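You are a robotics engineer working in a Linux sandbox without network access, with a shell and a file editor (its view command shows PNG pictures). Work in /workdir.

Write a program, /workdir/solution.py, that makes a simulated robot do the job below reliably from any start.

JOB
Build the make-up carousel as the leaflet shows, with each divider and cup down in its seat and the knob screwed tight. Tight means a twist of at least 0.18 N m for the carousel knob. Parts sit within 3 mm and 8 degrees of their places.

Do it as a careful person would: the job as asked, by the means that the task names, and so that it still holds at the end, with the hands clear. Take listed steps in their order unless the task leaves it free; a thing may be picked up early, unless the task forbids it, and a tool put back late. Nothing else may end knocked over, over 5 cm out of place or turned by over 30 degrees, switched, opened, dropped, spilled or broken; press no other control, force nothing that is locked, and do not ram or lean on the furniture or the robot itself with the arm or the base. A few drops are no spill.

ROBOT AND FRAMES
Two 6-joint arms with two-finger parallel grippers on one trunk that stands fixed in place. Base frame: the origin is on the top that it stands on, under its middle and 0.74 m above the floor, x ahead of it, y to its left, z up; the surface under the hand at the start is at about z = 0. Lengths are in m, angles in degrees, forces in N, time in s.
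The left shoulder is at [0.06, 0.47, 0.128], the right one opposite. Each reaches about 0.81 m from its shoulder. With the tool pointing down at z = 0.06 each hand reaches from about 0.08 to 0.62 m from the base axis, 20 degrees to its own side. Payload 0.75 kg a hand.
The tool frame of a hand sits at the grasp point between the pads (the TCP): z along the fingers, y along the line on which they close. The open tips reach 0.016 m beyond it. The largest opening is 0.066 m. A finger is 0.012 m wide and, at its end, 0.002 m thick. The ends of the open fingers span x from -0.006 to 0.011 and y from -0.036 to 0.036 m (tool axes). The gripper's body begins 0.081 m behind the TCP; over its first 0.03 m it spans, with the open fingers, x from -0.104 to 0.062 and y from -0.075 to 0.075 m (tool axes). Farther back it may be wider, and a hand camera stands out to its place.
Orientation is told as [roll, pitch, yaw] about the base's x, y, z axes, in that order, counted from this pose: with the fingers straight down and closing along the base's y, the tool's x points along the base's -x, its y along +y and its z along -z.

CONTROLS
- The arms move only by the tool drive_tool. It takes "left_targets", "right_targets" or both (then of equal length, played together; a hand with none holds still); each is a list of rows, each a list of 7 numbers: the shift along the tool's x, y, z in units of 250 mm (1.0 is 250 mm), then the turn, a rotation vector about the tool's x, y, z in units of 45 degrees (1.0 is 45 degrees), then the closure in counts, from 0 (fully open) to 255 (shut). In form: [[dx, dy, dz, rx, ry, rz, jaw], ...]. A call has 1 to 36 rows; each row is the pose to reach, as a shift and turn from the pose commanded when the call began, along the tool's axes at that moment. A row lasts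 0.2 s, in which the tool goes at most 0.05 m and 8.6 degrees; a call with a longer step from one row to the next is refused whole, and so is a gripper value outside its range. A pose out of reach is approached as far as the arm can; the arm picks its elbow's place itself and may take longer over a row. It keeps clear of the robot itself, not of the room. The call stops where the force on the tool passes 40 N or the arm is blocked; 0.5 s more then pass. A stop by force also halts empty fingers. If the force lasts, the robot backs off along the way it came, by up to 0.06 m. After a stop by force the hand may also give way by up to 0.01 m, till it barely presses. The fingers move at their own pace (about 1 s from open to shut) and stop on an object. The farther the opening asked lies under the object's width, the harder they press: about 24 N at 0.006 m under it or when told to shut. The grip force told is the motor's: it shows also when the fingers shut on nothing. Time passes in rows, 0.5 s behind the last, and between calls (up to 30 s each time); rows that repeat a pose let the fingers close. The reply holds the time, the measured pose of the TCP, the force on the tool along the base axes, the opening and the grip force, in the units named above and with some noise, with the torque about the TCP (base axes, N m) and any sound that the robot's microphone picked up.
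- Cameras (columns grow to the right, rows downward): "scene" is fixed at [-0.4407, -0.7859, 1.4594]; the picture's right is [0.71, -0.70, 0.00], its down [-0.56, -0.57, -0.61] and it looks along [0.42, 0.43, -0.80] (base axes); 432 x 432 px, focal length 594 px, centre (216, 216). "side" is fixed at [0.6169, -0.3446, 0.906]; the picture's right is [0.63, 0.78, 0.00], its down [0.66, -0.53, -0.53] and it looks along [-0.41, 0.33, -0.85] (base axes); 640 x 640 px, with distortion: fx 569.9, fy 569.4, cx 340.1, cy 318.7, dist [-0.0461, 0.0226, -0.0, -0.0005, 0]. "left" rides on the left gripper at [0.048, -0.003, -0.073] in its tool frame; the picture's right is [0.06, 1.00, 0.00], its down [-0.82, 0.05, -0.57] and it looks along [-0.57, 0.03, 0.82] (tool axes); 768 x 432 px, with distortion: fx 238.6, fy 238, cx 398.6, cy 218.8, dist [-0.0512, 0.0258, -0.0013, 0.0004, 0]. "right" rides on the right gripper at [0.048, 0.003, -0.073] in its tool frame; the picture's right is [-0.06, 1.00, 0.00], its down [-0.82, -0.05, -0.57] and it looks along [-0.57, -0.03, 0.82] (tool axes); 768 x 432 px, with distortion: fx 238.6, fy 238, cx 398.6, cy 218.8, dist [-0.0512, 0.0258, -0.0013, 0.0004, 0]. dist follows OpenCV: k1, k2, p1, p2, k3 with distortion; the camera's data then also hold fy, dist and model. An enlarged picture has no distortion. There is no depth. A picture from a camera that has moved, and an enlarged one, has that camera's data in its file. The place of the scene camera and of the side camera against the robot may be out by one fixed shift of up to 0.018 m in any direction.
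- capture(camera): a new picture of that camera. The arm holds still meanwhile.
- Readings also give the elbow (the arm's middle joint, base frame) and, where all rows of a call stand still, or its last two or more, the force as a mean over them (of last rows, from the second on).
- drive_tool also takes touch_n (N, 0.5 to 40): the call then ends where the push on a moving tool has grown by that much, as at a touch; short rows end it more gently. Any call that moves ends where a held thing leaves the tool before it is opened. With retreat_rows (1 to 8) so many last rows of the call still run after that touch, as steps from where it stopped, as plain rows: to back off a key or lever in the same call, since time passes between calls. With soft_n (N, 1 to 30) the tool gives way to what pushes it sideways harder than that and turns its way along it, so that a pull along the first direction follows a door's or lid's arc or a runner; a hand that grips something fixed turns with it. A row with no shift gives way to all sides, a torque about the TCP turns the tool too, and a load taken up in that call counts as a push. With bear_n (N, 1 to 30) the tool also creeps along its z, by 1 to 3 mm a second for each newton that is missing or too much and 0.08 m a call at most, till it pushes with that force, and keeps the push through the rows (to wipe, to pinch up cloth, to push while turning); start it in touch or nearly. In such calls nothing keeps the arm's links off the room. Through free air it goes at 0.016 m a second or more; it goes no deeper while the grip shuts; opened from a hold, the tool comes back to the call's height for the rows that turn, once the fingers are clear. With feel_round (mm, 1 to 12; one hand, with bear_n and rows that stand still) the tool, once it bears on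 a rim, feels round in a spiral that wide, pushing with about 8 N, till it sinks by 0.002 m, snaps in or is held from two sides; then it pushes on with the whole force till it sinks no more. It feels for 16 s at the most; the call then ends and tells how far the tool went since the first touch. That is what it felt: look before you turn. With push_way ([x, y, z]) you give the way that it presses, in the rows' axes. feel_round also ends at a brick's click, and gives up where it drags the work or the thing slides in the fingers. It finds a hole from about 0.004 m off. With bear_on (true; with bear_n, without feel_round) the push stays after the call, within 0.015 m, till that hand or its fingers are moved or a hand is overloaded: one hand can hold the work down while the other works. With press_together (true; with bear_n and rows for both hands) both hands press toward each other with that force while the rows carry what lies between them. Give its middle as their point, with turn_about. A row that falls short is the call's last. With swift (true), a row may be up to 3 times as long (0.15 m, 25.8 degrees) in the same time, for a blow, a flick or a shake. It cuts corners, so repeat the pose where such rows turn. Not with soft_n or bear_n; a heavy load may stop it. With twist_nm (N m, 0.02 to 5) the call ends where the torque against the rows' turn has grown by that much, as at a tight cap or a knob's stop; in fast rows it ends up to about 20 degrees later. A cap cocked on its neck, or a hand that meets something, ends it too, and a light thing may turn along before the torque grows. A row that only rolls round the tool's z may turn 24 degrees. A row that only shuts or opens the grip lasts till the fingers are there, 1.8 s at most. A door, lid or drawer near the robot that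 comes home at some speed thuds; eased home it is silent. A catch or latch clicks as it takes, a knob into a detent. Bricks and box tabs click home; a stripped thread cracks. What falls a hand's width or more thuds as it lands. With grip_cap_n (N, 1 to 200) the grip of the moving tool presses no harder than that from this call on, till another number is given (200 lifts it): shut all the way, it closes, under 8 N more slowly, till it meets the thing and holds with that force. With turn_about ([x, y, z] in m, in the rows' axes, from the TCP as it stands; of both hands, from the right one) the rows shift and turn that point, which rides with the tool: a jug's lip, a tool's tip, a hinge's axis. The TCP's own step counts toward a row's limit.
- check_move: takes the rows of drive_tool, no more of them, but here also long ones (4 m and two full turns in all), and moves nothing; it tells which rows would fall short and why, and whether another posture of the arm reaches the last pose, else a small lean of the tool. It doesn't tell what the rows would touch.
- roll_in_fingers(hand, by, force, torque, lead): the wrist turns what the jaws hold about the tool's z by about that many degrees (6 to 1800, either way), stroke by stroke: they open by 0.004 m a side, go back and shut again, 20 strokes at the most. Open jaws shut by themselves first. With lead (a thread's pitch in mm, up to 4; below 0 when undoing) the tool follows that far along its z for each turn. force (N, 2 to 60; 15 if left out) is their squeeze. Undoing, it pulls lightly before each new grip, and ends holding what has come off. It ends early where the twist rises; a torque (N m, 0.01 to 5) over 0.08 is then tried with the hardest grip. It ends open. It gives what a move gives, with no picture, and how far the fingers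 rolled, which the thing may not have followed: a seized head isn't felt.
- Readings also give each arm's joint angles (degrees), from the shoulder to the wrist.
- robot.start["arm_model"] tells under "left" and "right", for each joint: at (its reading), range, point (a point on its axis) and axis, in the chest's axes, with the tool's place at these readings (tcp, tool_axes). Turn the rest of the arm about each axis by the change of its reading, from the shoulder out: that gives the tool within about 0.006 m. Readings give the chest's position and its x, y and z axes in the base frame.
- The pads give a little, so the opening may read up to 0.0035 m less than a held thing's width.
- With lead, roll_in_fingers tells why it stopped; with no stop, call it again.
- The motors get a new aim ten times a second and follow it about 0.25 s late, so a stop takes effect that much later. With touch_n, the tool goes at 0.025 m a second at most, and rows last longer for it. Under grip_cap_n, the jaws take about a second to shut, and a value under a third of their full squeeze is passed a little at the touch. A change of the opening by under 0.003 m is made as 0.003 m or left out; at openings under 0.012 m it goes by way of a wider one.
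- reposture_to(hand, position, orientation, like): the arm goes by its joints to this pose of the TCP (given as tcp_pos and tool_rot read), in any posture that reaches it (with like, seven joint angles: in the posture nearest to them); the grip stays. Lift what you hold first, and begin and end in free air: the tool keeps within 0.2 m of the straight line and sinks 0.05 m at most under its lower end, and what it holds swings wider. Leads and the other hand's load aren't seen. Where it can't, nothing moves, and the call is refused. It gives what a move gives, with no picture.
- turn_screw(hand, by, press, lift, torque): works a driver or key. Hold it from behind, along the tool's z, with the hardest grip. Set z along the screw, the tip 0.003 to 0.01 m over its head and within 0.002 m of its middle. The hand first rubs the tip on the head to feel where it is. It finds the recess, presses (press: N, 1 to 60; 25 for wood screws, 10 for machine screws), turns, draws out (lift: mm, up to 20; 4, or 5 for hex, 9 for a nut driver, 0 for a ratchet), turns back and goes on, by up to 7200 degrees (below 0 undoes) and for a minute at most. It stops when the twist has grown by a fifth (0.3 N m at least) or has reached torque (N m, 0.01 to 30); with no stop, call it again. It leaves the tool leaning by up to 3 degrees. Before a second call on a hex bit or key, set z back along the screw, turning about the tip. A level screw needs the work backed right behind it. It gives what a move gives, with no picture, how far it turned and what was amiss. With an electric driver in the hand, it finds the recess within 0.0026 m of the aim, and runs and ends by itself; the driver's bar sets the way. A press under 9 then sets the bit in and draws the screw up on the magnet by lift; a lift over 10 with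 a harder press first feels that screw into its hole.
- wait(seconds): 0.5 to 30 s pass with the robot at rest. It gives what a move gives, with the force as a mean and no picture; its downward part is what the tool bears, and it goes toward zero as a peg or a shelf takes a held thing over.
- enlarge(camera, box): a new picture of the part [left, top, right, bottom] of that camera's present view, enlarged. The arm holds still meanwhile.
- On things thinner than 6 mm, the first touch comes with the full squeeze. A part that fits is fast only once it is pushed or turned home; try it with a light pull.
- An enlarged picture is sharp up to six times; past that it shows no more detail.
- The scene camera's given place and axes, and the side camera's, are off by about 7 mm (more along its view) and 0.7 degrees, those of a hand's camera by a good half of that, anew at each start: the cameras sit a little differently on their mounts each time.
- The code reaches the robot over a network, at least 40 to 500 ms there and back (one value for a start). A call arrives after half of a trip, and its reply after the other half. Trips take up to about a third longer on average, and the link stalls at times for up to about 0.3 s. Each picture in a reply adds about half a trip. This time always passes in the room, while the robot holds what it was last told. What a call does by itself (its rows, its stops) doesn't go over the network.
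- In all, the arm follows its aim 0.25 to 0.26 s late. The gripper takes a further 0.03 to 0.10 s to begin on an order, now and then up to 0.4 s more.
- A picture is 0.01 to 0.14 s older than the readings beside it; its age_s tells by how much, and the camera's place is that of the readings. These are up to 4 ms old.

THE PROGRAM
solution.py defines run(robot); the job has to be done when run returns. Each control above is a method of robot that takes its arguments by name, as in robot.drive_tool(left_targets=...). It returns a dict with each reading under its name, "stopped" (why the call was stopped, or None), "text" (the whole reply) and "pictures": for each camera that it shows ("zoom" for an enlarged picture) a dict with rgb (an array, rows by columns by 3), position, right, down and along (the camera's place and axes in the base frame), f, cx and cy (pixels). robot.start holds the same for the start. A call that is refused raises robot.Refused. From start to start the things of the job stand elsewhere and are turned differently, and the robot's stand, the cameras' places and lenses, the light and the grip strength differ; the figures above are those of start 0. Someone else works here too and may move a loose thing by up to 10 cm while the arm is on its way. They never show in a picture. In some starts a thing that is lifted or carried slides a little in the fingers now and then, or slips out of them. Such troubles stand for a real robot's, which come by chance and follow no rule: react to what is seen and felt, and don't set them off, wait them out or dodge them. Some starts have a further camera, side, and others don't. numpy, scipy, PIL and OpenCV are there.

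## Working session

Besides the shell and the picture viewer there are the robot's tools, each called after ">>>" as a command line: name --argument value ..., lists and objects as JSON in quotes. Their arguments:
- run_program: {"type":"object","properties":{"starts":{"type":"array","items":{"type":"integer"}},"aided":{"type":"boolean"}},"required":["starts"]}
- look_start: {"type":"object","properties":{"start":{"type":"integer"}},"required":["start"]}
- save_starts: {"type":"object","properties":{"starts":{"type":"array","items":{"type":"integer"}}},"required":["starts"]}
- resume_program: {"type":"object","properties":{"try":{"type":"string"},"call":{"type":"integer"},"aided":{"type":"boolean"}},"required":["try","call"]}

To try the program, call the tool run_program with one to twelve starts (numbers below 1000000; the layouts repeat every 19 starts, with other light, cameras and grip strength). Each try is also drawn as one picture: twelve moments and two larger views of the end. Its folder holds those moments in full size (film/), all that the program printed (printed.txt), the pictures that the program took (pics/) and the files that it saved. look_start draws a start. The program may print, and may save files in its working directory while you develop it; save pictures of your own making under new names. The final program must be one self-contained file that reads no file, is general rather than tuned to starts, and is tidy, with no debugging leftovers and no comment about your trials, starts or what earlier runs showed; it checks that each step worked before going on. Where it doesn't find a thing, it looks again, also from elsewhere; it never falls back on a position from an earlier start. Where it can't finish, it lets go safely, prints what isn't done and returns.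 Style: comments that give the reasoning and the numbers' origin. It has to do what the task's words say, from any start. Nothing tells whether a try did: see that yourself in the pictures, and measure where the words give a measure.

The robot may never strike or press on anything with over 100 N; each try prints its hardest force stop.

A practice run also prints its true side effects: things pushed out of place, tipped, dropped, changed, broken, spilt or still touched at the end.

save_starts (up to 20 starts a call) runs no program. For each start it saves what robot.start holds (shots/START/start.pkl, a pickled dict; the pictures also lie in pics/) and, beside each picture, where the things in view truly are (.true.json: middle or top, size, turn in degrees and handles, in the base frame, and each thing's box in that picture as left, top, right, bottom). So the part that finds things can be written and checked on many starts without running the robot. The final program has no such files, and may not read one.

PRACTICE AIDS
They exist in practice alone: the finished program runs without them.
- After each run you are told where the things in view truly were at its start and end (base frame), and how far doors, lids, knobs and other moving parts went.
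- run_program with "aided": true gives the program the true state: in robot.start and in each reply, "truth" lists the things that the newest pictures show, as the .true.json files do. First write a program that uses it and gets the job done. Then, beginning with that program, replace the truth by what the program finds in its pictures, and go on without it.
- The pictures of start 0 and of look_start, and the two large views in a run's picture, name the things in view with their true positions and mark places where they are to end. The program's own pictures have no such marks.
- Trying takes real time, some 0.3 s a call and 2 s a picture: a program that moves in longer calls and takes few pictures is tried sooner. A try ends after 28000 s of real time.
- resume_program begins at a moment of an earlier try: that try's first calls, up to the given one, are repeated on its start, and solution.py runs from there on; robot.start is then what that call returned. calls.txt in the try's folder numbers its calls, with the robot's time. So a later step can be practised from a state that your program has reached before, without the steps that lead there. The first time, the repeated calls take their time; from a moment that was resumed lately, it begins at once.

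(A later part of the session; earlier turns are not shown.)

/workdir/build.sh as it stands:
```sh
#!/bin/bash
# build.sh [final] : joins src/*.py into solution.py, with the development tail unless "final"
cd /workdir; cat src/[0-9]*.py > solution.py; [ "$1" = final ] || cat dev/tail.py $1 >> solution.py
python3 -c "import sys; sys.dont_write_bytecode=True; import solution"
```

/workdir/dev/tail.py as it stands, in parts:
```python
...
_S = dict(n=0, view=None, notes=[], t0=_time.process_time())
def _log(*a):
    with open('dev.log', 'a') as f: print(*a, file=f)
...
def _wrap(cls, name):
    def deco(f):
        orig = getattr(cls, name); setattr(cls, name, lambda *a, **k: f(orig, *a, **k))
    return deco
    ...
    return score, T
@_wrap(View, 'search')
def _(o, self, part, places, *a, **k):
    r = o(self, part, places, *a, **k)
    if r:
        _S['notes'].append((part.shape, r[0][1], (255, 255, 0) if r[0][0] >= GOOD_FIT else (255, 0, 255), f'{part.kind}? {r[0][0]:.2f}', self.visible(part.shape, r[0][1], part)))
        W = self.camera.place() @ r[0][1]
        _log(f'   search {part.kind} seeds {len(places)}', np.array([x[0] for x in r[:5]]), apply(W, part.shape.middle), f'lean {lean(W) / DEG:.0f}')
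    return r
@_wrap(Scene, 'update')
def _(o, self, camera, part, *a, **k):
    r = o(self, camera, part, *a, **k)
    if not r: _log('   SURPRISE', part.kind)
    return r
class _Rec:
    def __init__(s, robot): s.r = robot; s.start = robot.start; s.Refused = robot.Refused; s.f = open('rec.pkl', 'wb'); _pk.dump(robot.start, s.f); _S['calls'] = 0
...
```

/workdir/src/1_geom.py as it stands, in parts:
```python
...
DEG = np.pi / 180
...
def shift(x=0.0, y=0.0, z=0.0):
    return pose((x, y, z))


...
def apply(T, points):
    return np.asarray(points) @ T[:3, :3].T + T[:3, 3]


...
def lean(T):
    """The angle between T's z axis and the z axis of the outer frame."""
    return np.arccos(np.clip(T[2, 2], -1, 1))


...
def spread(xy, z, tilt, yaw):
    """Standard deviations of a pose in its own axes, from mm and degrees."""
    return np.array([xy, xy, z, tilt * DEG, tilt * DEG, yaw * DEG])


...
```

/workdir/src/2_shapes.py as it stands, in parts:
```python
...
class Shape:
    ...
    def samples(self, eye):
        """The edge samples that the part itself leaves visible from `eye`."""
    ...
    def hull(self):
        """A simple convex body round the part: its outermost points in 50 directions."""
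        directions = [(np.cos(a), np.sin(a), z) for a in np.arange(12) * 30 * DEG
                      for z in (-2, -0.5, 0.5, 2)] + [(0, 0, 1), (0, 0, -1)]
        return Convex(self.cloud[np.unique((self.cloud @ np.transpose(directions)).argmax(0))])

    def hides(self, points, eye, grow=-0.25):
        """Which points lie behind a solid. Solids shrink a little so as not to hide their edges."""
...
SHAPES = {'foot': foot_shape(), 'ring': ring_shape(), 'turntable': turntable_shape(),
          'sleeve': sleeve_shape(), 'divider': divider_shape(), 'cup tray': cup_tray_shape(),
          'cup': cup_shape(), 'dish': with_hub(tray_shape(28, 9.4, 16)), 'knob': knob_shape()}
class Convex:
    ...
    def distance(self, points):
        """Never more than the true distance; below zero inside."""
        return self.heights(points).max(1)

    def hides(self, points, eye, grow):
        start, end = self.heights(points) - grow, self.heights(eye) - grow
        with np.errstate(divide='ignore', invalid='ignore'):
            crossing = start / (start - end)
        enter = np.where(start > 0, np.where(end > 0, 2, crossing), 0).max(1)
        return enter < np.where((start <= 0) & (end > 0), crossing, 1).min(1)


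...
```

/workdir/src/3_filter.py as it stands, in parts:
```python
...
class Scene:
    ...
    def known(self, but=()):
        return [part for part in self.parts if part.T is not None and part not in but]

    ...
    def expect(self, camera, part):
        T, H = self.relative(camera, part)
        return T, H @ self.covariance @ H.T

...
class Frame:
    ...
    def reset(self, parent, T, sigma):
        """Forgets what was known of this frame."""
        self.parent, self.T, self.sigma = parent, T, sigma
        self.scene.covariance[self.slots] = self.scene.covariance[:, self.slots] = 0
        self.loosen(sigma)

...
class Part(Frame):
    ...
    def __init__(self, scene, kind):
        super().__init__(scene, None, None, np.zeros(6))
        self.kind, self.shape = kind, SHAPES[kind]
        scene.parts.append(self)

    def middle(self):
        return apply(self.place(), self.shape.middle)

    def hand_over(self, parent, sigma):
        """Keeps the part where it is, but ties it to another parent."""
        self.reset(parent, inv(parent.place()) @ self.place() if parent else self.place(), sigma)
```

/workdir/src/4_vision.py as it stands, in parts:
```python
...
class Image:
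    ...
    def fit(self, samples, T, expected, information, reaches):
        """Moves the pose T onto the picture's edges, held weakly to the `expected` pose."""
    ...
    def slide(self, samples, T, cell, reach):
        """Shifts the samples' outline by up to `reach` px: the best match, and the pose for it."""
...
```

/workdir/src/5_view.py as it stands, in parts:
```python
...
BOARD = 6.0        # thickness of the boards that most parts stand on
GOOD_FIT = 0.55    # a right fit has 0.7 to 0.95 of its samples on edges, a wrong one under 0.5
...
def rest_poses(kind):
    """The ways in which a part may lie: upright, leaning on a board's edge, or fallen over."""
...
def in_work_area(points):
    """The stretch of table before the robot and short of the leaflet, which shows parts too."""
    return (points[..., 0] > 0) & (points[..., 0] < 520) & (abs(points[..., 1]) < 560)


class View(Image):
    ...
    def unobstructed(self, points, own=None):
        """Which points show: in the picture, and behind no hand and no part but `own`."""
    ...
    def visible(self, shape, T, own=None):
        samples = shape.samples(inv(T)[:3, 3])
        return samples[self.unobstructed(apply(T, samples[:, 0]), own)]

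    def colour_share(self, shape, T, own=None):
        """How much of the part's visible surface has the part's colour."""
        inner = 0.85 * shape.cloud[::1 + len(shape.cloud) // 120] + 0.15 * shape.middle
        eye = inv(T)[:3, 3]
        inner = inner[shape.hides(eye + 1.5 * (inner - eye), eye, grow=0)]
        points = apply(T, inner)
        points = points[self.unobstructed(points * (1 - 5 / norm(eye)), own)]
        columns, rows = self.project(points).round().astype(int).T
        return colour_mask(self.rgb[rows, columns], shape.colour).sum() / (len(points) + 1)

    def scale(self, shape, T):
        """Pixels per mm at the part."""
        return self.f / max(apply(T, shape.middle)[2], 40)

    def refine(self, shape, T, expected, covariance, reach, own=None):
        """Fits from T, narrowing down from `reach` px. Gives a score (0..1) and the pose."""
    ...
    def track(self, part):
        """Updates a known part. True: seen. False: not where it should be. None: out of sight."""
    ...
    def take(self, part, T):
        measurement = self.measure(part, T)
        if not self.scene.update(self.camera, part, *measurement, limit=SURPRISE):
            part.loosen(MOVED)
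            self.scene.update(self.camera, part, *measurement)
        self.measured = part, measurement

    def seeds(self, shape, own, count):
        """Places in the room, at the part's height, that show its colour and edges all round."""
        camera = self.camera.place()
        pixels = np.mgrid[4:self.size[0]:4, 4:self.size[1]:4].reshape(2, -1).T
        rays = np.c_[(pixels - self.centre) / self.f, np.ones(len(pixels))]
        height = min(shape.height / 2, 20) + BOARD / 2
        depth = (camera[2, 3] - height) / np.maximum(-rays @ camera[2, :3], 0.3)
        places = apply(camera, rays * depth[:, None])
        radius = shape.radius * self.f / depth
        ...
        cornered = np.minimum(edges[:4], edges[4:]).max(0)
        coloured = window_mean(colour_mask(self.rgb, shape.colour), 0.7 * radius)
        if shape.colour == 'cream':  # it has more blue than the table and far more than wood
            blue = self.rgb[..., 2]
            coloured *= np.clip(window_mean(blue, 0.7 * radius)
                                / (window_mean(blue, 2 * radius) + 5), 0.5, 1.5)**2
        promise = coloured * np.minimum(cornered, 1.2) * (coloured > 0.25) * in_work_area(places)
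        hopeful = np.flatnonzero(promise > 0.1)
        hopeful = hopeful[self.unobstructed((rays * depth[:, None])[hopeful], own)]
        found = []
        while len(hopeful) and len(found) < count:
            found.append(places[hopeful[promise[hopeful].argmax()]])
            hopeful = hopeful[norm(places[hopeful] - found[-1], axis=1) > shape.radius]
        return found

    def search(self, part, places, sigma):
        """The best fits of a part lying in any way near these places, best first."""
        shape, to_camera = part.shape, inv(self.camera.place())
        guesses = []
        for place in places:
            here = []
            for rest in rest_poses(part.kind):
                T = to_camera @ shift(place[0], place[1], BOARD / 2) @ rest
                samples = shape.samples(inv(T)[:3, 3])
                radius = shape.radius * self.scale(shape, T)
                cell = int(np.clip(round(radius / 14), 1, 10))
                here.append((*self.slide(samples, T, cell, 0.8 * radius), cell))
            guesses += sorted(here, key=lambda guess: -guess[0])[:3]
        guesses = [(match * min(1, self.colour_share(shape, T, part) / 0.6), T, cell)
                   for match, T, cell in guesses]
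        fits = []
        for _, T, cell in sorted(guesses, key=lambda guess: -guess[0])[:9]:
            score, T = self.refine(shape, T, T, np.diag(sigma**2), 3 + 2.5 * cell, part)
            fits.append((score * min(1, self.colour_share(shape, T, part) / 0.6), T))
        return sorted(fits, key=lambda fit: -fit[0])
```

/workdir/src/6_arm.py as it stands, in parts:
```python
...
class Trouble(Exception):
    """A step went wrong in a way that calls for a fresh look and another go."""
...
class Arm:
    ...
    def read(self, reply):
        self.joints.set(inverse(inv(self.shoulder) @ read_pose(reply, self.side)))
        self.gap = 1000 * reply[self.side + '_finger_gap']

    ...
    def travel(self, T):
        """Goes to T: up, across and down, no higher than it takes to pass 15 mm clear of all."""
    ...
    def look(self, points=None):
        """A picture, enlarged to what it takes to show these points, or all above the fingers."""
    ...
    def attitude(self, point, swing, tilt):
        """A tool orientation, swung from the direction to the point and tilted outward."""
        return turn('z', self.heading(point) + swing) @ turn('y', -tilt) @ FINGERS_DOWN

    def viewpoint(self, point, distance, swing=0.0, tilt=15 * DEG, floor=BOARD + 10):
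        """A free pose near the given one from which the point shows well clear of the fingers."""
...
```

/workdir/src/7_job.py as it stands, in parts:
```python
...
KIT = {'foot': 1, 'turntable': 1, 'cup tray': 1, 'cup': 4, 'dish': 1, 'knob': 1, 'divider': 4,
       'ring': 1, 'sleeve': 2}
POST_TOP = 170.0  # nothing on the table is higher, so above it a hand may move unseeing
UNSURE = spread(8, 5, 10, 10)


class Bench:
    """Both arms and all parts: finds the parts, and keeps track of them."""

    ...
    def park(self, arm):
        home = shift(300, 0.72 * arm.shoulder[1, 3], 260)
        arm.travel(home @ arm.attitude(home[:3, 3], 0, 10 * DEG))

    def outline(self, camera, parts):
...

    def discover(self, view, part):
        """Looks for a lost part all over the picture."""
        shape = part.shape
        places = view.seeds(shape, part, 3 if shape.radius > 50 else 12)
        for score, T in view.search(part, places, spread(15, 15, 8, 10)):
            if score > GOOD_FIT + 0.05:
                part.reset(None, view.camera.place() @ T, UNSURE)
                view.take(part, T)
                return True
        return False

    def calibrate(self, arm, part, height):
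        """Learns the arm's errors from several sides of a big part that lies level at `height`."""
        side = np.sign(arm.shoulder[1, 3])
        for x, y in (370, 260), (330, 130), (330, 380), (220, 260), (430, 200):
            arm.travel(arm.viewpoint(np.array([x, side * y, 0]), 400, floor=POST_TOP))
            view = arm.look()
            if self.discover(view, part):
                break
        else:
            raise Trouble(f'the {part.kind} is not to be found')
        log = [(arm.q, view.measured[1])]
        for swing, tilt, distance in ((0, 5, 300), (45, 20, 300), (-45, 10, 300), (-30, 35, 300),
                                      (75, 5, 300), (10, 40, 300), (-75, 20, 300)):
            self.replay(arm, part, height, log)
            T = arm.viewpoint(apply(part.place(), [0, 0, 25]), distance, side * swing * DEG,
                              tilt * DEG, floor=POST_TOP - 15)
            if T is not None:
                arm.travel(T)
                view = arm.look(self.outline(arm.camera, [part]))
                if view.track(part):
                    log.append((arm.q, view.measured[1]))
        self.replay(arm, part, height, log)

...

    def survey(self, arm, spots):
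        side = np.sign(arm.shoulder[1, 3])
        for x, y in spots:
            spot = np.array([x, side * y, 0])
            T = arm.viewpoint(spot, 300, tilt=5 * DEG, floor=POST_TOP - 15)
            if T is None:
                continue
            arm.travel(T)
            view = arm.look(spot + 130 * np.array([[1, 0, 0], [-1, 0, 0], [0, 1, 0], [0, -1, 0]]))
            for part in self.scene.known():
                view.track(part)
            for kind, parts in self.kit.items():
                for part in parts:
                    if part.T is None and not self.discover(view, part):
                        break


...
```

View /workdir/pics/o.png

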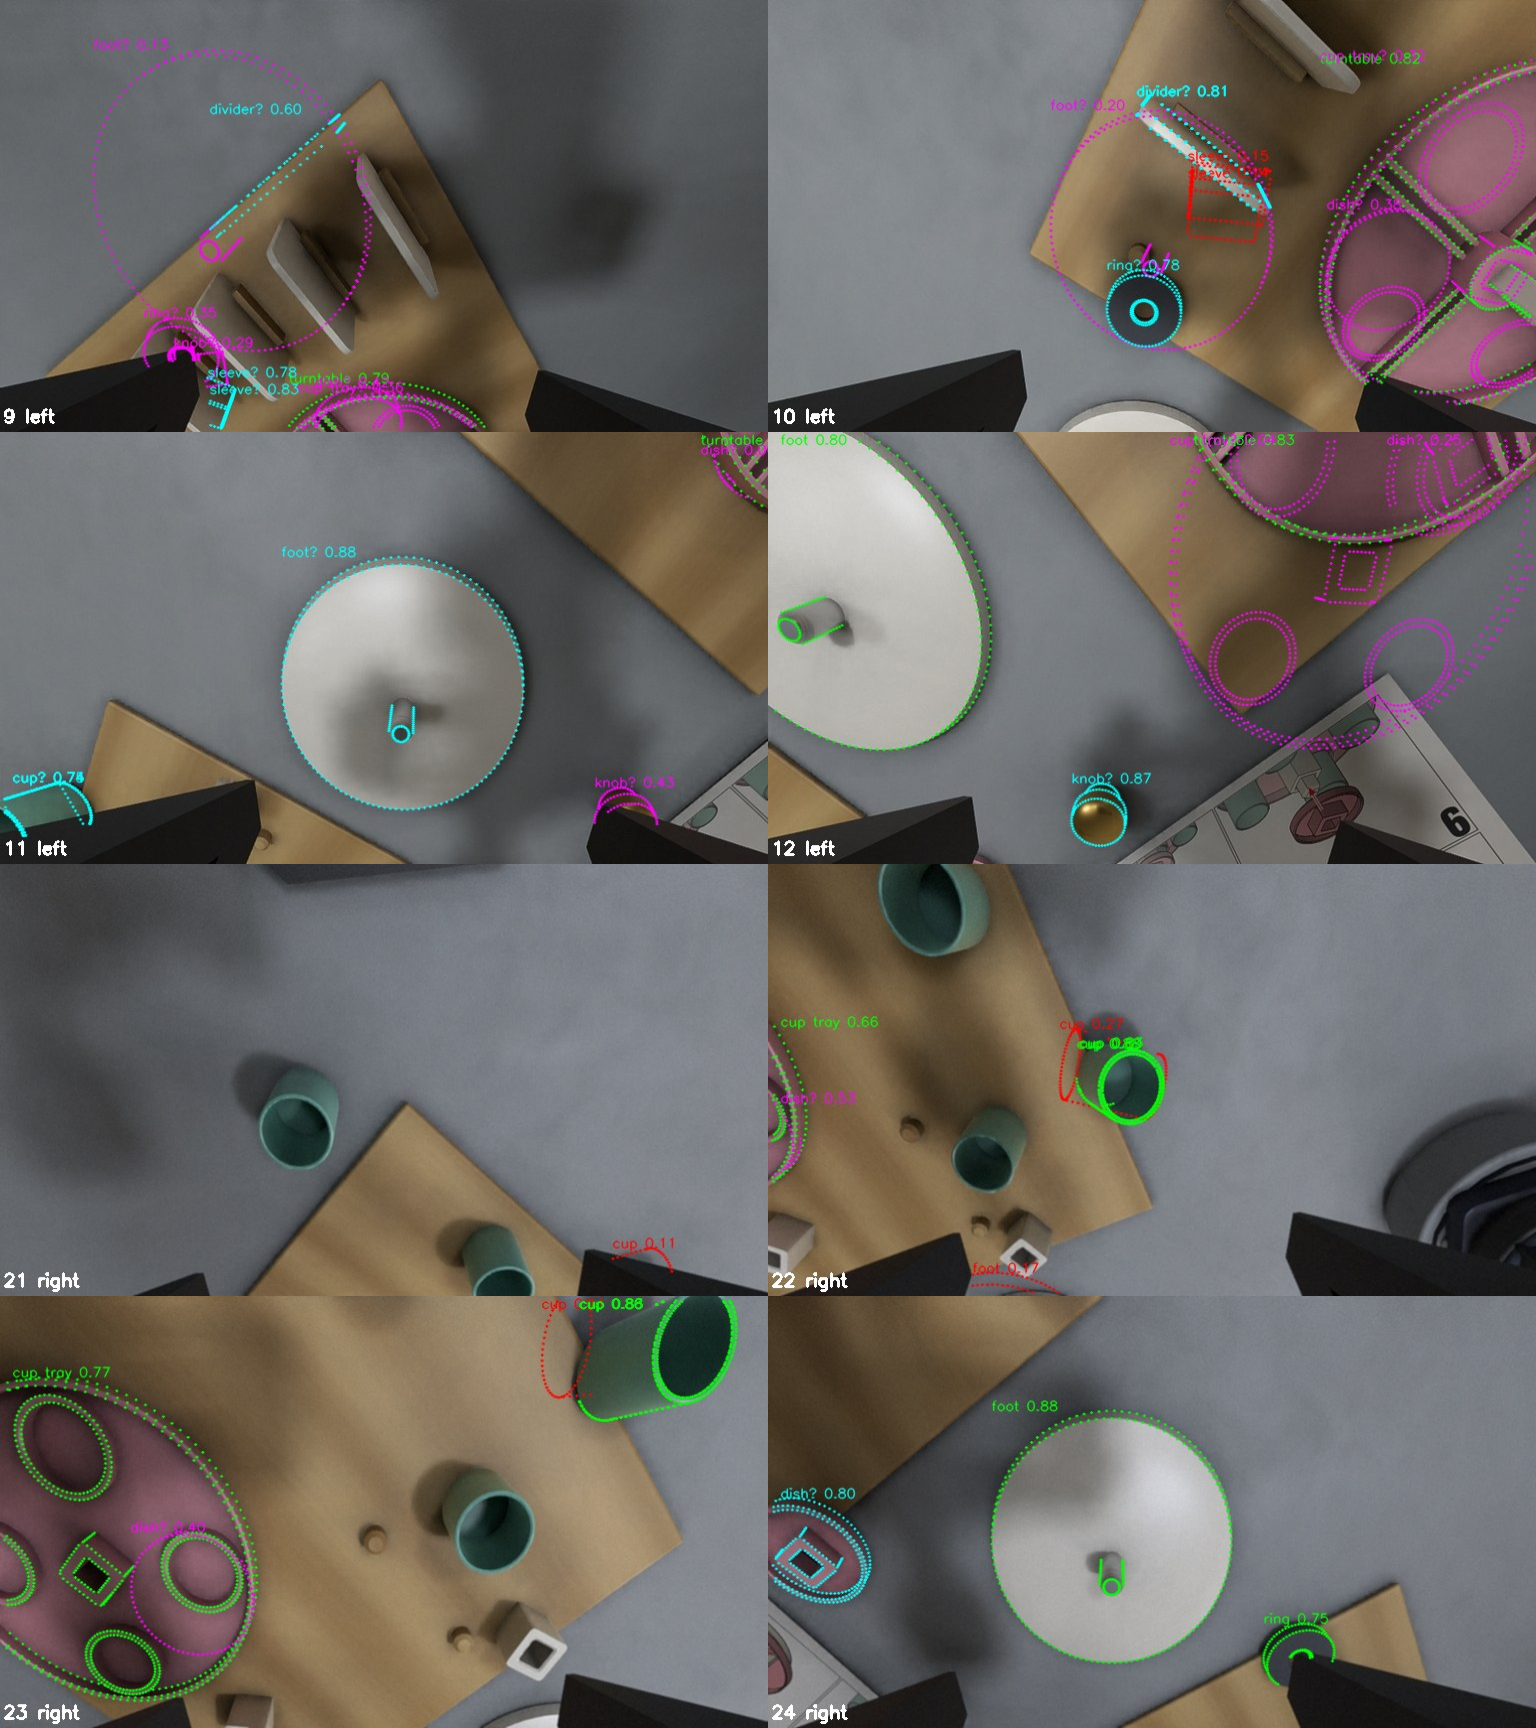

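View /workdir/start0/pics/000_side.png

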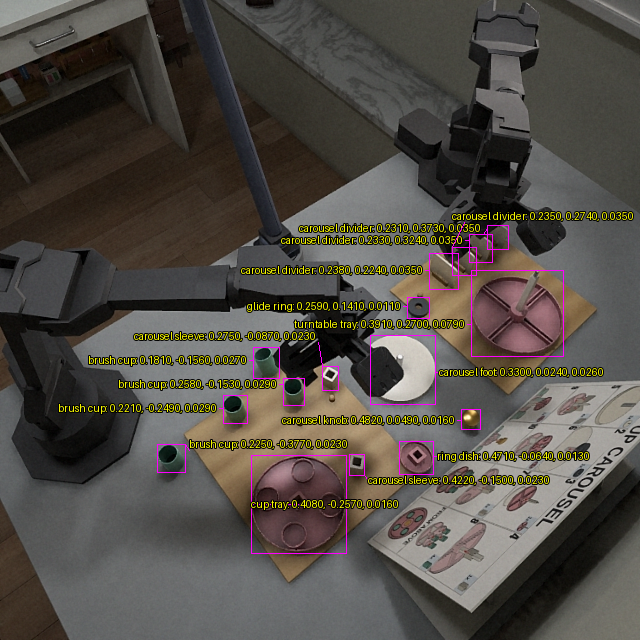

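```bash
cd /workdir && python3 - <<'E'
import re
p='src/5_view.py'; s=open(p).read()
s=s.replace('''    def colour_share(self, shape, T, own=None):
        """How much of the part's visible surface has the part's colour."""''','''    def coverage(self, shape, T, own=None):
        """The share of the part's near side that nothing else hides."""
        return self.unobstructed(apply(T, shape.samples(inv(T)[:3, 3])[:, 0]), own).mean()

    def colour_share(self, shape, T):
        """How much of the part's visible surface has the part's colour."""''')
s=s.replace("points * (1 - 5 / norm(eye)), own)]","points * (1 - 5 / norm(eye)))]")
s=s.replace("def seeds(self, shape, own, count):","def seeds(self, shape, count):")
s=s.replace("(rays * depth[:, None])[hopeful], own)]","(rays * depth[:, None])[hopeful])]")
i=s.index("    def search(self, part")
s=s[:i]+'''    def search(self, kind):
        """The fits of a whole part lying in any way anywhere in the picture, best first."""
        shape, to_camera = SHAPES[kind], inv(self.camera.place())
        guesses = []
        for x, y, _ in self.seeds(shape, 3 if shape.radius > 50 else 30):
            here = []
            for rest in rest_poses(kind):
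                T = to_camera @ shift(x, y, BOARD / 2) @ rest
                radius = shape.radius * self.scale(shape, T)
                cell = int(np.clip(round(radius / 14), 1, 10))
                here.append((*self.slide(shape.samples(inv(T)[:3, 3]), T, cell, 0.8 * radius), cell))
            guesses += sorted(here, key=lambda guess: -guess[0])[:3]

        def credit(T):
            return min(1, self.colour_share(shape, T) / 0.6) * min(1, self.coverage(shape, T) / 0.8)

        fits = []
        for _, T, cell in sorted(guesses, key=lambda guess: -guess[0] * credit(guess[1]))[:24]:
            score, T = self.refine(shape, T, T, np.diag(spread(8, 8, 8, 10)**2), 3 + 2.5 * cell)
            fits.append((score * credit(T), T))
        return sorted(fits, key=lambda fit: -fit[0])
'''
open(p,'w').write(s)

p='src/3_filter.py'; s=open(p).read()
s=s.replace('''        self.kind, self.shape = kind, SHAPES[kind]
        scene.parts.append(self)
''','''        self.kind, self.shape = kind, SHAPES[kind]
        self.sightings, self.last_place = 0, None
        scene.parts.append(self)

    def lose(self):
        self.sightings, self.last_place = 0, self.middle()
        self.reset(None, None, np.zeros(6))
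''')
open(p,'w').write(s)

p='src/5_view.py'; s=open(p).read()
s=s.replace('''        self.measured = part, measurement
''','''        self.measurement = measurement
        part.sightings += 1
''')
open(p,'w').write(s)

p='src/7_job.py'; s=open(p).read()
i=s.index("    def discover(self"); j=s.index("    def calibrate(")
s=s[:i]+'''    def other(self, arm):
        return self.right if arm is self.left else self.left

    def nearer(self, point):
        return self.left if point[1] > 0 else self.right

    def fits_in(self, shape, T):
        """Could a part be at T: down on the table or a board, and not inside another part?"""
        middle = apply(T, shape.middle)
        apart = all(part.shape.hull.distance(apply(inv(part.place()), [middle]))[0] > 7
                    and shape.hull.distance(apply(inv(T), [part.middle()]))[0] > 7
                    for part in self.scene.known())
        return apart and in_work_area(middle) and abs(apply(T, shape.cloud)[:, 2].min() - 3) < 25

    def discover(self, view, kind):
        """Looks all over the picture for lost parts of a kind. True if none is left."""
        lost = [part for part in self.kit[kind] if part.T is None]
        for score, T in view.search(kind) if lost else []:
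            place = view.camera.place() @ T
            if lost and score > GOOD_FIT + 0.05 and self.fits_in(SHAPES[kind], place):
                lost[0].reset(None, place, UNSURE)
                view.take(lost.pop(0), T)
        return not lost

'''+s[j:]
s=s.replace("if self.discover(view, part):\n                break\n        else:","if self.discover(view, part.kind):\n                break\n        else:")
s=s.replace("view.measured[1]","view.measurement")
i=s.index("    def survey(")
s=s[:i]+'''    def scan(self, spot, swing, distance):
        """Looks down at a spot: checks the loose parts that show there, and seeks lost ones."""
        arm = self.nearer(spot)
        self.park(self.other(arm))
        T = arm.viewpoint(spot, distance, swing, 5 * DEG, floor=90)
        if T is None:
            return
        arm.travel(T)
        view = arm.look(spot + 0.45 * distance * np.r_[np.eye(3)[:2], -np.eye(3)[:2]])
        for part in self.scene.known():
            shown = view.coverage(part.shape, self.scene.expect(arm.camera, part)[0], part)
            if part.parent is None and shown > 0.6 and not view.track(part) and shown > 0.8:
                part.lose()
        for kind in KIT:
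            self.discover(view, kind)

    def survey(self):
        """Goes on till every part is found and has been seen a second time, from elsewhere."""
        for swing in np.array([0, 45, -45, 20, -20]) * DEG:
            last = [part.last_place for part in self.scene.parts
                    if part.T is None and part.last_place is not None]
            for x, y, *_ in last + SPOTS:
                if len(self.scene.known()) < len(self.scene.parts):
                    self.scan(np.array([x, y, 0]), swing, 300)
            for part in self.scene.parts:
                for aside in np.array([50, -50]) * DEG:
                    if part.sightings == 1:
                        self.scan(part.middle(), swing + aside, 230)
            if all(part.sightings > 1 for part in self.scene.parts):
                return
        missing = sorted({part.kind for part in self.scene.parts if part.sightings < 2})
        raise Trouble('not found: ' + ', '.join(missing))


def run(robot):
    bench = Bench(robot)
    bench.park(bench.right)
    bench.calibrate(bench.left, bench.turntable, BOARD)
    bench.park(bench.left)
    bench.calibrate(bench.right, bench.tray, BOARD)
    bench.survey()
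'''
s=s.replace("UNSURE = spread(8, 5, 10, 10)\n","""UNSURE = spread(8, 5, 10, 10)
# Pictures of these spots, each some 300 mm across, cover the work area.
SPOTS = [(200, -330), (150, -130), (300, -200), (440, -90), (300, -20),
         (430, 90), (260, 130), (220, 250), (220, 380), (400, -380), (400, 380), (110, 100)]
""")
s=s.replace('''        arm.travel(home @ arm.attitude(home[:3, 3], 0, 10 * DEG))
''','''        if norm(arm.tool.place()[:3, 3] - home[:3, 3]) > 20:
            arm.travel(home @ arm.attitude(home[:3, 3], 0, 10 * DEG))
''')
open(p,'w').write(s)

p='dev/tail.py'; s=open(p).read()
i=s.index("@_wrap(View, 'search')"); j=s.index("@_wrap(Scene, 'update')")
s=s[:i]+'''@_wrap(View, 'search')
def _(o, self, kind):
    r = o(self, kind); shape = SHAPES[kind]; done = []
    for k, (sc, T) in enumerate(r):
        W = self.camera.place() @ T; m = apply(W, shape.middle)
        if sc < (0.5 if k else 0.4) or any(norm(m - d) < 12 for d in done): continue
        done.append(m)
        _S['notes'].append((shape, T, (255, 255, 0) if sc >= GOOD_FIT + .05 else (255, 0, 255), f'{kind}? {sc:.2f}', self.visible(shape, T)))
        _log(f'   search {kind} {sc:.2f}', m.round(), f'lean {lean(W) / DEG:.0f} cov {self.coverage(shape, T):.2f} col {self.colour_share(shape, T):.2f}')
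    return r
@_wrap(Part, 'lose')
def _(o, self):
    _log('   LOSE', self.kind, self.middle().round()); o(self)
'''+s[j:]
open(p,'w').write(s)
E
cat > dev/chk.py <<'E'
# chk.py RUNPREFIX : compares the parts in dev.log with the truth of the layout
import sys,glob,re,json,numpy as np
K={'foot':'foot','ring':'glide ring','turntable':'turntable','sleeve':'sleeve','divider':'divider','cup tray':'cup tray','cup':'brush cup','dish':'dish','knob':'knob'}
def truth(n):
    out={}
    for f in glob.glob(f'/workdir/shots/{n%19}/pics/*.true.json'):
        d=json.load(open(f)); d=d if isinstance(d,list) else d.get('things',d)
        for t in d: out[(t['name'],tuple(t['centre']))]=t
    return list(out.values())
if __name__=='__main__':
  for d in sorted(glob.glob(f'/workdir/runs/{sys.argv[1]}*'),key=lambda d:int(d.split('start')[1])):
    n=int(d.split('start')[1]); log=open(d+'/dev.log').read(); T=truth(n); errs=[]; bad=[]
    for m in re.finditer(r'PART ([a-z ]+?)(?: \[(.*?)\] lean (\S+).*)?\n',log):
        if not m[2]: bad.append(m[1]+' missing'); continue
        p=np.array(m[2].split(),float); c=[t for t in T if K[m[1]] in t['name']]
        t=min(c,key=lambda t:np.linalg.norm(np.array(t['centre'])*1e3-p)); errs.append((m[1],p-np.array(t['centre'])*1e3,float(m[3]),t.get('tilt',0),p))
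    med=np.median([e[1] for e in errs],0)
    for k,e,l,tl,p in errs:
        if np.linalg.norm(e-med)>4.5 or min(abs(l-tl),abs(180-l-tl))>5: bad.append(f'{k}@{p[:2].round()} err {(e-med).round()} lean {l:.0f}/{tl}')
    print(n,'views',log.count('-- view'),'lost',log.count('LOSE'),re.findall(r'cpu \d+',log)[-1],'off',med.round(1),bad,'TB' if 'Traceback' in log else '')
E
./build.sh; ls shots/0 shots/0/pics; head -c 600 shots/0/pics/*side*.true.json
```

```text
shots/0:
pics
start.pkl

shots/0/pics:
000_left.json
000_left.png
000_left.true.json
000_right.json
000_right.png
000_right.true.json
000_scene.json
000_scene.png
000_scene.true.json
000_side.json
000_side.png
000_side.true.json
{"time_s": 0.0, "things": [{"name": "carousel foot", "centre": [0.33, 0.024, 0.026], "size": [0.136, 0.136, 0.051], "yaw": -95.0, "tilt": 0, "foot_top_z": [0.0, 0.051], "box": [370, 335, 435, 404]}, {"name": "glide ring", "centre": [0.259, 0.141, 0.011], "size": [0.042, 0.042, 0.009], "yaw": -18.0, "tilt": 0, "foot_top_z": [0.006, 0.015], "box": [407, 297, 429, 318]}, {"name": "turntable tray", "centre": [0.391, 0.27, 0.079], "size": [0.17, 0.17, 0.146], "yaw": -87.0, "tilt": 0, "foot_top_z": [0.006, 0.152], "box": [471, 270, 563, 356]}, {"name": "carousel divider", "centre": [0.231, 0.373, 0.
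```

>>> run_program --starts '[0,1,3,4,5,6]'

```text
start 0: the program ran to its end; ended at 430 s after 92 calls; force stops 0; side effects: none; picture: runs/011_start0/film.png
truly, at the start (base frame, m): carousel foot middle [0.33, 0.024, 0.026], turned -95.0 degrees; glide ring middle [0.259, 0.141, 0.011], turned -18.0 degrees; turntable tray middle [0.391, 0.27, 0.079], turned -87.0 degrees; carousel divider middle [0.231, 0.373, 0.035], turned 3.0 degrees; carousel divider middle [0.233, 0.324, 0.035], turned 3.0 degrees; carousel divider middle [0.235, 0.274, 0.035], turned 3.0 degrees; carousel divider middle [0.238, 0.224, 0.035], turned 3.0 degrees; carousel sleeve middle [0.275, -0.087, 0.023], turned -70.0 degrees; cup tray middle [0.408, -0.257, 0.016], turned -90.0 degrees; brush cup middle [0.181, -0.156, 0.027], turned 139.0 degrees; brush cup middle [0.258, -0.153, 0.029], turned -70.0 degrees; brush cup middle [0.221, -0.249, 0.029], turned 169.0 degrees; brush cup middle [0.225, -0.377, 0.023], turned 96.0 degrees; carousel sleeve middle [0.422, -0.15, 0.023], turned 131.0 degrees; ring dish middle [0.471, -0.064, 0.013], turned -179.0 degrees; carousel knob middle [0.482, 0.049, 0.016], turned 162.0 degrees
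truly, at the end (base frame, m): carousel foot middle [0.33, 0.024, 0.026], turned -95.0 degrees; glide ring middle [0.259, 0.141, 0.011], turned -18.0 degrees; turntable tray middle [0.391, 0.27, 0.079], turned -87.0 degrees; carousel divider middle [0.231, 0.373, 0.035], turned 3.0 degrees; carousel divider middle [0.233, 0.324, 0.035], turned 3.0 degrees; carousel divider middle [0.235, 0.274, 0.035], turned 3.0 degrees; carousel divider middle [0.238, 0.224, 0.035], turned 3.0 degrees; carousel sleeve middle [0.275, -0.087, 0.023], turned -70.0 degrees; cup tray middle [0.408, -0.257, 0.016], turned -90.0 degrees; brush cup middle [0.181, -0.156, 0.027], turned 139.0 degrees; brush cup middle [0.258, -0.153, 0.029], turned -70.0 degrees; brush cup middle [0.221, -0.249, 0.029], turned 169.0 degrees; brush cup middle [0.225, -0.377, 0.023], turned 96.0 degrees; carousel sleeve middle [0.422, -0.15, 0.023], turned 131.0 degrees; ring dish middle [0.471, -0.064, 0.013], turned -179.0 degrees; carousel knob middle [0.482, 0.049, 0.016], turned 162.0 degrees

start 1: the program ran to its end; ended at 318 s after 80 calls; force stops 0; side effects: none; picture: runs/011_start1/film.png
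truly, at the start (base frame, m): carousel foot middle [0.255, 0.072, 0.026], turned -95.0 degrees; glide ring middle [0.262, 0.192, 0.011], turned -170.0 degrees; turntable tray middle [0.395, 0.351, 0.079], turned -81.0 degrees; carousel divider middle [0.228, 0.421, 0.035], turned 3.0 degrees; carousel divider middle [0.23, 0.371, 0.035], turned 3.0 degrees; carousel divider middle [0.232, 0.321, 0.035], turned 3.0 degrees; carousel divider middle [0.235, 0.272, 0.035], turned 3.0 degrees; carousel sleeve middle [0.321, -0.039, 0.023], turned -14.0 degrees; cup tray middle [0.408, -0.207, 0.016], turned -90.0 degrees; brush cup middle [0.252, -0.053, 0.029], turned 28.0 degrees; brush cup middle [0.23, -0.121, 0.029], turned -90.0 degrees; brush cup middle [0.276, -0.184, 0.029], turned 177.0 degrees; brush cup middle [0.2, -0.289, 0.029], turned -4.0 degrees; carousel sleeve middle [0.224, -0.178, 0.023], turned -111.0 degrees; ring dish middle [0.388, -0.002, 0.012], turned 102.0 degrees; carousel knob middle [0.427, -0.094, 0.022], turned 33.0 degrees
truly, at the end (base frame, m): carousel foot middle [0.255, 0.072, 0.026], turned -95.0 degrees; glide ring middle [0.262, 0.192, 0.011], turned -170.0 degrees; turntable tray middle [0.395, 0.351, 0.079], turned -81.0 degrees; carousel divider middle [0.228, 0.421, 0.035], turned 3.0 degrees; carousel divider middle [0.23, 0.371, 0.035], turned 3.0 degrees; carousel divider middle [0.232, 0.321, 0.035], turned 3.0 degrees; carousel divider middle [0.235, 0.272, 0.035], turned 3.0 degrees; carousel sleeve middle [0.321, -0.039, 0.023], turned -14.0 degrees; cup tray middle [0.408, -0.207, 0.016], turned -90.0 degrees; brush cup middle [0.252, -0.053, 0.029], turned 28.0 degrees; brush cup middle [0.23, -0.121,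 0.029], turned -90.0 degrees; brush cup middle [0.276, -0.184, 0.029], turned 177.0 degrees; brush cup middle [0.2, -0.289, 0.029], turned -4.0 degrees; carousel sleeve middle [0.224, -0.178, 0.023], turned -111.0 degrees; ring dish middle [0.388, -0.002, 0.012], turned 102.0 degrees; carousel knob middle [0.427, -0.094, 0.022], turned 33.0 degrees
^^^^^^^^^^^^^^^^^^^^^^^^^^^^^^^^^^^^^^^^^^^^^^
  File "solution.py", line 1235, in run
    bench.survey()
    ~~~~~~~~~~~~^^
  File "solution.py", line 1222, in survey
    self.scan(part.middle(), swing + aside, 230)
    ~~~~~~~~~^^^^^^^^^^^^^^^^^^^^^^^^^^^^^^^^^^^
  File "solution.py", line 1202, in scan
    arm.travel(T)
    ~~~~~~~~~~^^^
  File "solution.py", line 1045, in travel
    self.follow(best[1])
    ~~~~~~~~~~~^^^^^^^^^
  File "solution.py", line 958, in follow
    raise Trouble(f'the {self.side} arm stopped: {self.reply["stopped"]}')
<run_path>.Trouble: the left arm stopped: None

start 3: the program ran to its end; ended at 430 s after 110 calls; force stops 0; side effects: none; picture: runs/011_start3/film.png
truly, at the start (base frame, m): carousel foot middle [0.257, 0.038, 0.026], turned -93.0 degrees; glide ring middle [0.218, 0.16, 0.011], turned -63.0 degrees; turntable tray middle [0.358, 0.288, 0.079], turned 3.0 degrees; carousel divider middle [0.192, 0.375, 0.035], turned 0.0 degrees; carousel divider middle [0.192, 0.325, 0.035], turned 0.0 degrees; carousel divider middle [0.192, 0.275, 0.035], turned 0.0 degrees; carousel divider middle [0.192, 0.225, 0.035], turned 0.0 degrees; carousel sleeve middle [0.228, -0.314, 0.023], turned 120.0 degrees; cup tray middle [0.349, -0.249, 0.016], turned -88.0 degrees; brush cup middle [0.136, -0.1, 0.029], turned 0.0 degrees; brush cup middle [0.185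, -0.169, 0.029], turned 40.0 degrees; brush cup middle [0.245, -0.243, 0.029], turned -1.0 degrees; brush cup middle [0.151, -0.356, 0.026], turned -60.0 degrees; carousel sleeve middle [0.24, -0.171, 0.023], turned -88.0 degrees; ring dish middle [0.347, -0.099, 0.014], turned 30.0 degrees; carousel knob middle [0.374, 0.036, 0.016], turned -128.0 degrees
truly, at the end (base frame, m): carousel foot middle [0.257, 0.038, 0.026], turned -93.0 degrees; glide ring middle [0.218, 0.16, 0.011], turned -63.0 degrees; turntable tray middle [0.358, 0.288, 0.079], turned 3.0 degrees; carousel divider middle [0.192, 0.375, 0.035], turned 0.0 degrees; carousel divider middle [0.192, 0.325, 0.035], turned 0.0 degrees; carousel divider middle [0.192, 0.275, 0.035], turned 0.0 degrees; carousel divider middle [0.192, 0.225, 0.035], turned 0.0 degrees; carousel sleeve middle [0.228, -0.314, 0.023], turned 120.0 degrees; cup tray middle [0.349, -0.249, 0.016], turned -88.0 degrees; brush cup middle [0.136, -0.1, 0.029], turned 0.0 degrees; brush cup middle [0.185, -0.169, 0.029], turned 40.0 degrees; brush cup middle [0.245, -0.243, 0.029], turned -1.0 degrees; brush cup middle [0.151, -0.356, 0.026], turned -60.0 degrees; carousel sleeve middle [0.24, -0.171, 0.023], turned -88.0 degrees; ring dish middle [0.347, -0.099, 0.014], turned 30.0 degrees; carousel knob middle [0.374, 0.036, 0.016], turned -128.0 degrees
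Traceback (most recent call last):
  File "solution.py", line 1308, in run
    try: _run(robot if getattr(robot, 'offline', 0) else _Rec(robot))
         ~~~~^^^^^^^^^^^^^^^^^^^^^^^^^^^^^^^^^^^^^^^^^^^^^^^^^^^^^^^^
  File "solution.py", line 1235, in run
    bench.survey()
    ~~~~~~~~~~~~^^
  File "solution.py", line 1226, in survey
    raise Trouble('not found: ' + ', '.join(missing))
<run_path>.Trouble: not found: divider

start 4: the program ran to its end; ended at 421 s after 112 calls; force stops 0; side effects: none; picture: runs/011_start4/film.png
truly, at the start (base frame, m): carousel foot middle [0.343, 0.031, 0.026], turned 177.0 degrees; glide ring middle [0.217, 0.123, 0.01], turned -87.0 degrees; turntable tray middle [0.358, 0.246, 0.079], turned 178.0 degrees; carousel divider middle [0.19, 0.371, 0.035], turned 0.0 degrees; carousel divider middle [0.19, 0.321, 0.035], turned 0.0 degrees; carousel divider middle [0.191, 0.271, 0.035], turned 0.0 degrees; carousel divider middle [0.191, 0.221, 0.035], turned 0.0 degrees; carousel sleeve middle [0.253, -0.103, 0.023], turned -89.0 degrees; cup tray middle [0.362, -0.253, 0.016], turned -89.0 degrees; brush cup middle [0.181, -0.102, 0.029], turned -89.0 degrees; brush cup middle [0.182, -0.17, 0.029], turned -89.0 degrees; brush cup middle [0.216, -0.25, 0.029], turned 152.0 degrees; brush cup middle [0.199, -0.321, 0.029], turned 78.0 degrees; carousel sleeve middle [0.23, -0.198, 0.023], turned -121.0 degrees; ring dish middle [0.406, -0.097, 0.014], turned 12.0 degrees; carousel knob middle [0.328, -0.111, 0.022], turned 91.0 degrees
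truly, at the end (base frame, m): carousel foot middle [0.343, 0.031, 0.026], turned 177.0 degrees; glide ring middle [0.217, 0.123, 0.01], turned -87.0 degrees; turntable tray middle [0.358, 0.246, 0.079], turned 178.0 degrees; carousel divider middle [0.19, 0.371, 0.035], turned 0.0 degrees; carousel divider middle [0.19, 0.321, 0.035], turned 0.0 degrees; carousel divider middle [0.191, 0.271, 0.035], turned 0.0 degrees; carousel divider middle [0.191, 0.221, 0.035], turned 0.0 degrees; carousel sleeve middle [0.253, -0.103, 0.023], turned -89.0 degrees; cup tray middle [0.362, -0.253, 0.016], turned -89.0 degrees; brush cup middle [0.181, -0.102, 0.029], turned -89.0 degrees; brush cup middle [0.182, -0.17, 0.029], turned -89.0 degrees; brush cup middle [0.216, -0.25, 0.029], turned 152.0 degrees; brush cup middle [0.199, -0.321, 0.029], turned 78.0 degrees; carousel sleeve middle [0.23, -0.198, 0.023], turned -121.0 degrees; ring dish middle [0.406, -0.097, 0.014], turned 12.0 degrees; carousel knob middle [0.328, -0.111, 0.022], turned 91.0 degrees
^^^^^^^^^^^^^^^^^^^^^^^^^^^^^^^^^^^^^^^^^^^^^
  File "solution.py", line 1235, in run
    bench.survey()
    ~~~~~~~~~~~~^^
  File "solution.py", line 1222, in survey
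    self.scan(part.middle(), swing + aside, 230)
    ~~~~~~~~~^^^^^^^^^^^^^^^^^^^^^^^^^^^^^^^^^^^
  File "solution.py", line 1202, in scan
    arm.travel(T)
    ~~~~~~~~~~^^^
  File "solution.py", line 1045, in travel
    self.follow(best[1])
    ~~~~~~~~~~~^^^^^^^^^
  File "solution.py", line 958, in follow
    raise Trouble(f'the {self.side} arm stopped: {self.reply["stopped"]}')
<run_path>.Trouble: the right arm stopped: None

start 5: the program ran to its end; ended at 460 s after 115 calls; force stops 0; side effects: none; picture: runs/011_start5/film.png
truly, at the start (base frame, m): carousel foot middle [0.322, 0.08, 0.026], turned -90.0 degrees; glide ring middle [0.217, 0.195, 0.011], turned 85.0 degrees; turntable tray middle [0.392, 0.309, 0.079], turned -92.0 degrees; carousel divider middle [0.242, 0.425, 0.035], turned -2.0 degrees; carousel divider middle [0.24, 0.375, 0.035], turned -2.0 degrees; carousel divider middle [0.238, 0.326, 0.035], turned -2.0 degrees; carousel divider middle [0.236, 0.276, 0.035], turned -2.0 degrees; carousel sleeve middle [0.29, 0.001, 0.017], turned 80.0 degrees; cup tray middle [0.408, -0.207, 0.016], turned -90.0 degrees; brush cup middle [0.319, -0.08, 0.029], turned -19.0 degrees; brush cup middle [0.235, -0.133, 0.029], turned -79.0 degrees; brush cup middle [0.23, -0.189, 0.029], turned -90.0 degrees; brush cup middle [0.082, -0.29, 0.023], turned -127.0 degrees; carousel sleeve middle [0.289, -0.157, 0.023], turned -76.0 degrees; ring dish middle [0.423, -0.051, 0.014], turned -48.0 degrees; carousel knob middle [0.454, 0.082, 0.016], turned 98.0 degrees
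truly, at the end (base frame, m): carousel foot middle [0.322, 0.08, 0.026], turned -90.0 degrees; glide ring middle [0.217, 0.195, 0.011], turned 85.0 degrees; turntable tray middle [0.392, 0.309, 0.079], turned -92.0 degrees; carousel divider middle [0.242, 0.425, 0.035], turned -2.0 degrees; carousel divider middle [0.24, 0.375, 0.035], turned -2.0 degrees; carousel divider middle [0.238, 0.326, 0.035], turned -2.0 degrees; carousel divider middle [0.236, 0.276, 0.035], turned -2.0 degrees; carousel sleeve middle [0.29, 0.001, 0.017], turned 80.0 degrees; cup tray middle [0.408, -0.207, 0.016], turned -90.0 degrees; brush cup middle [0.319, -0.08, 0.029], turned -19.0 degrees; brush cup middle [0.235, -0.133, 0.029], turned -79.0 degrees; brush cup middle [0.23, -0.189, 0.029], turned -90.0 degrees; brush cup middle [0.082, -0.29, 0.023], turned -127.0 degrees; carousel sleeve middle [0.289, -0.157, 0.023], turned -76.0 degrees; ring dish middle [0.423, -0.051, 0.014], turned -48.0 degrees; carousel knob middle [0.454, 0.082, 0.016], turned 98.0 degrees
Traceback (most recent call last):
  File "solution.py", line 1308, in run
    try: _run(robot if getattr(robot, 'offline', 0) else _Rec(robot))
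         ~~~~^^^^^^^^^^^^^^^^^^^^^^^^^^^^^^^^^^^^^^^^^^^^^^^^^^^^^^^^
  File "solution.py", line 1235, in run
    bench.survey()
    ~~~~~~~~~~~~^^
  File "solution.py", line 1226, in survey
    raise Trouble('not found: ' + ', '.join(missing))
<run_path>.Trouble: not found: sleeve

start 6: the program ran to its end; ended at 364 s after 89 calls; force stops 0; side effects: none; picture: runs/011_start6/film.png
truly, at the start (base frame, m): carousel foot middle [0.315, -0.017, 0.026], turned -92.0 degrees; glide ring middle [0.282, 0.094, 0.011], turned 179.0 degrees; turntable tray middle [0.397, 0.215, 0.079], turned -90.0 degrees; carousel divider middle [0.242, 0.325, 0.035], turned 0.0 degrees; carousel divider middle [0.242, 0.275, 0.035], turned 0.0 degrees; carousel divider middle [0.242, 0.225, 0.035], turned 0.0 degrees; carousel divider middle [0.242, 0.175, 0.035], turned 0.0 degrees; carousel sleeve middle [0.333, -0.185, 0.023], turned 89.0 degrees; cup tray middle [0.408, -0.307, 0.016], turned -90.0 degrees; brush cup middle [0.205, -0.137, 0.029], turned 35.0 degrees; brush cup middle [0.23, -0.221, 0.029], turned -90.0 degrees; brush cup middle [0.281, -0.281, 0.029], turned -17.0 degrees; brush cup middle [0.153, -0.281, 0.023], turned -21.0 degrees; carousel sleeve middle [0.224, -0.316, 0.023], turned 84.0 degrees; ring dish middle [0.44, -0.024, 0.008], turned -48.0 degrees; carousel knob middle [0.44, -0.094, 0.014], turned 38.0 degrees
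truly, at the end (base frame, m): carousel foot middle [0.315, -0.017, 0.026], turned -92.0 degrees; glide ring middle [0.282, 0.094, 0.011], turned 179.0 degrees; turntable tray middle [0.397, 0.215, 0.079], turned -90.0 degrees; carousel divider middle [0.242, 0.325, 0.035], turned 0.0 degrees; carousel divider middle [0.242, 0.275, 0.035], turned 0.0 degrees; carousel divider middle [0.242, 0.225, 0.035], turned 0.0 degrees; carousel divider middle [0.242, 0.175, 0.035], turned 0.0 degrees; carousel sleeve middle [0.333, -0.185, 0.023], turned 89.0 degrees; cup tray middle [0.408, -0.307, 0.016], turned -90.0 degrees; brush cup middle [0.205, -0.137, 0.029], turned 35.0 degrees; brush cup middle [0.23, -0.221, 0.029], turned -90.0 degrees; brush cup middle [0.281, -0.281, 0.029], turned -17.0 degrees; brush cup middle [0.153, -0.281, 0.023], turned -21.0 degrees; carousel sleeve middle [0.224, -0.316, 0.023], turned 84.0 degrees; ring dish middle [0.44, -0.024, 0.008], turned -48.0 degrees; carousel knob middle [0.44, -0.094, 0.014], turned 38.0 degrees
```

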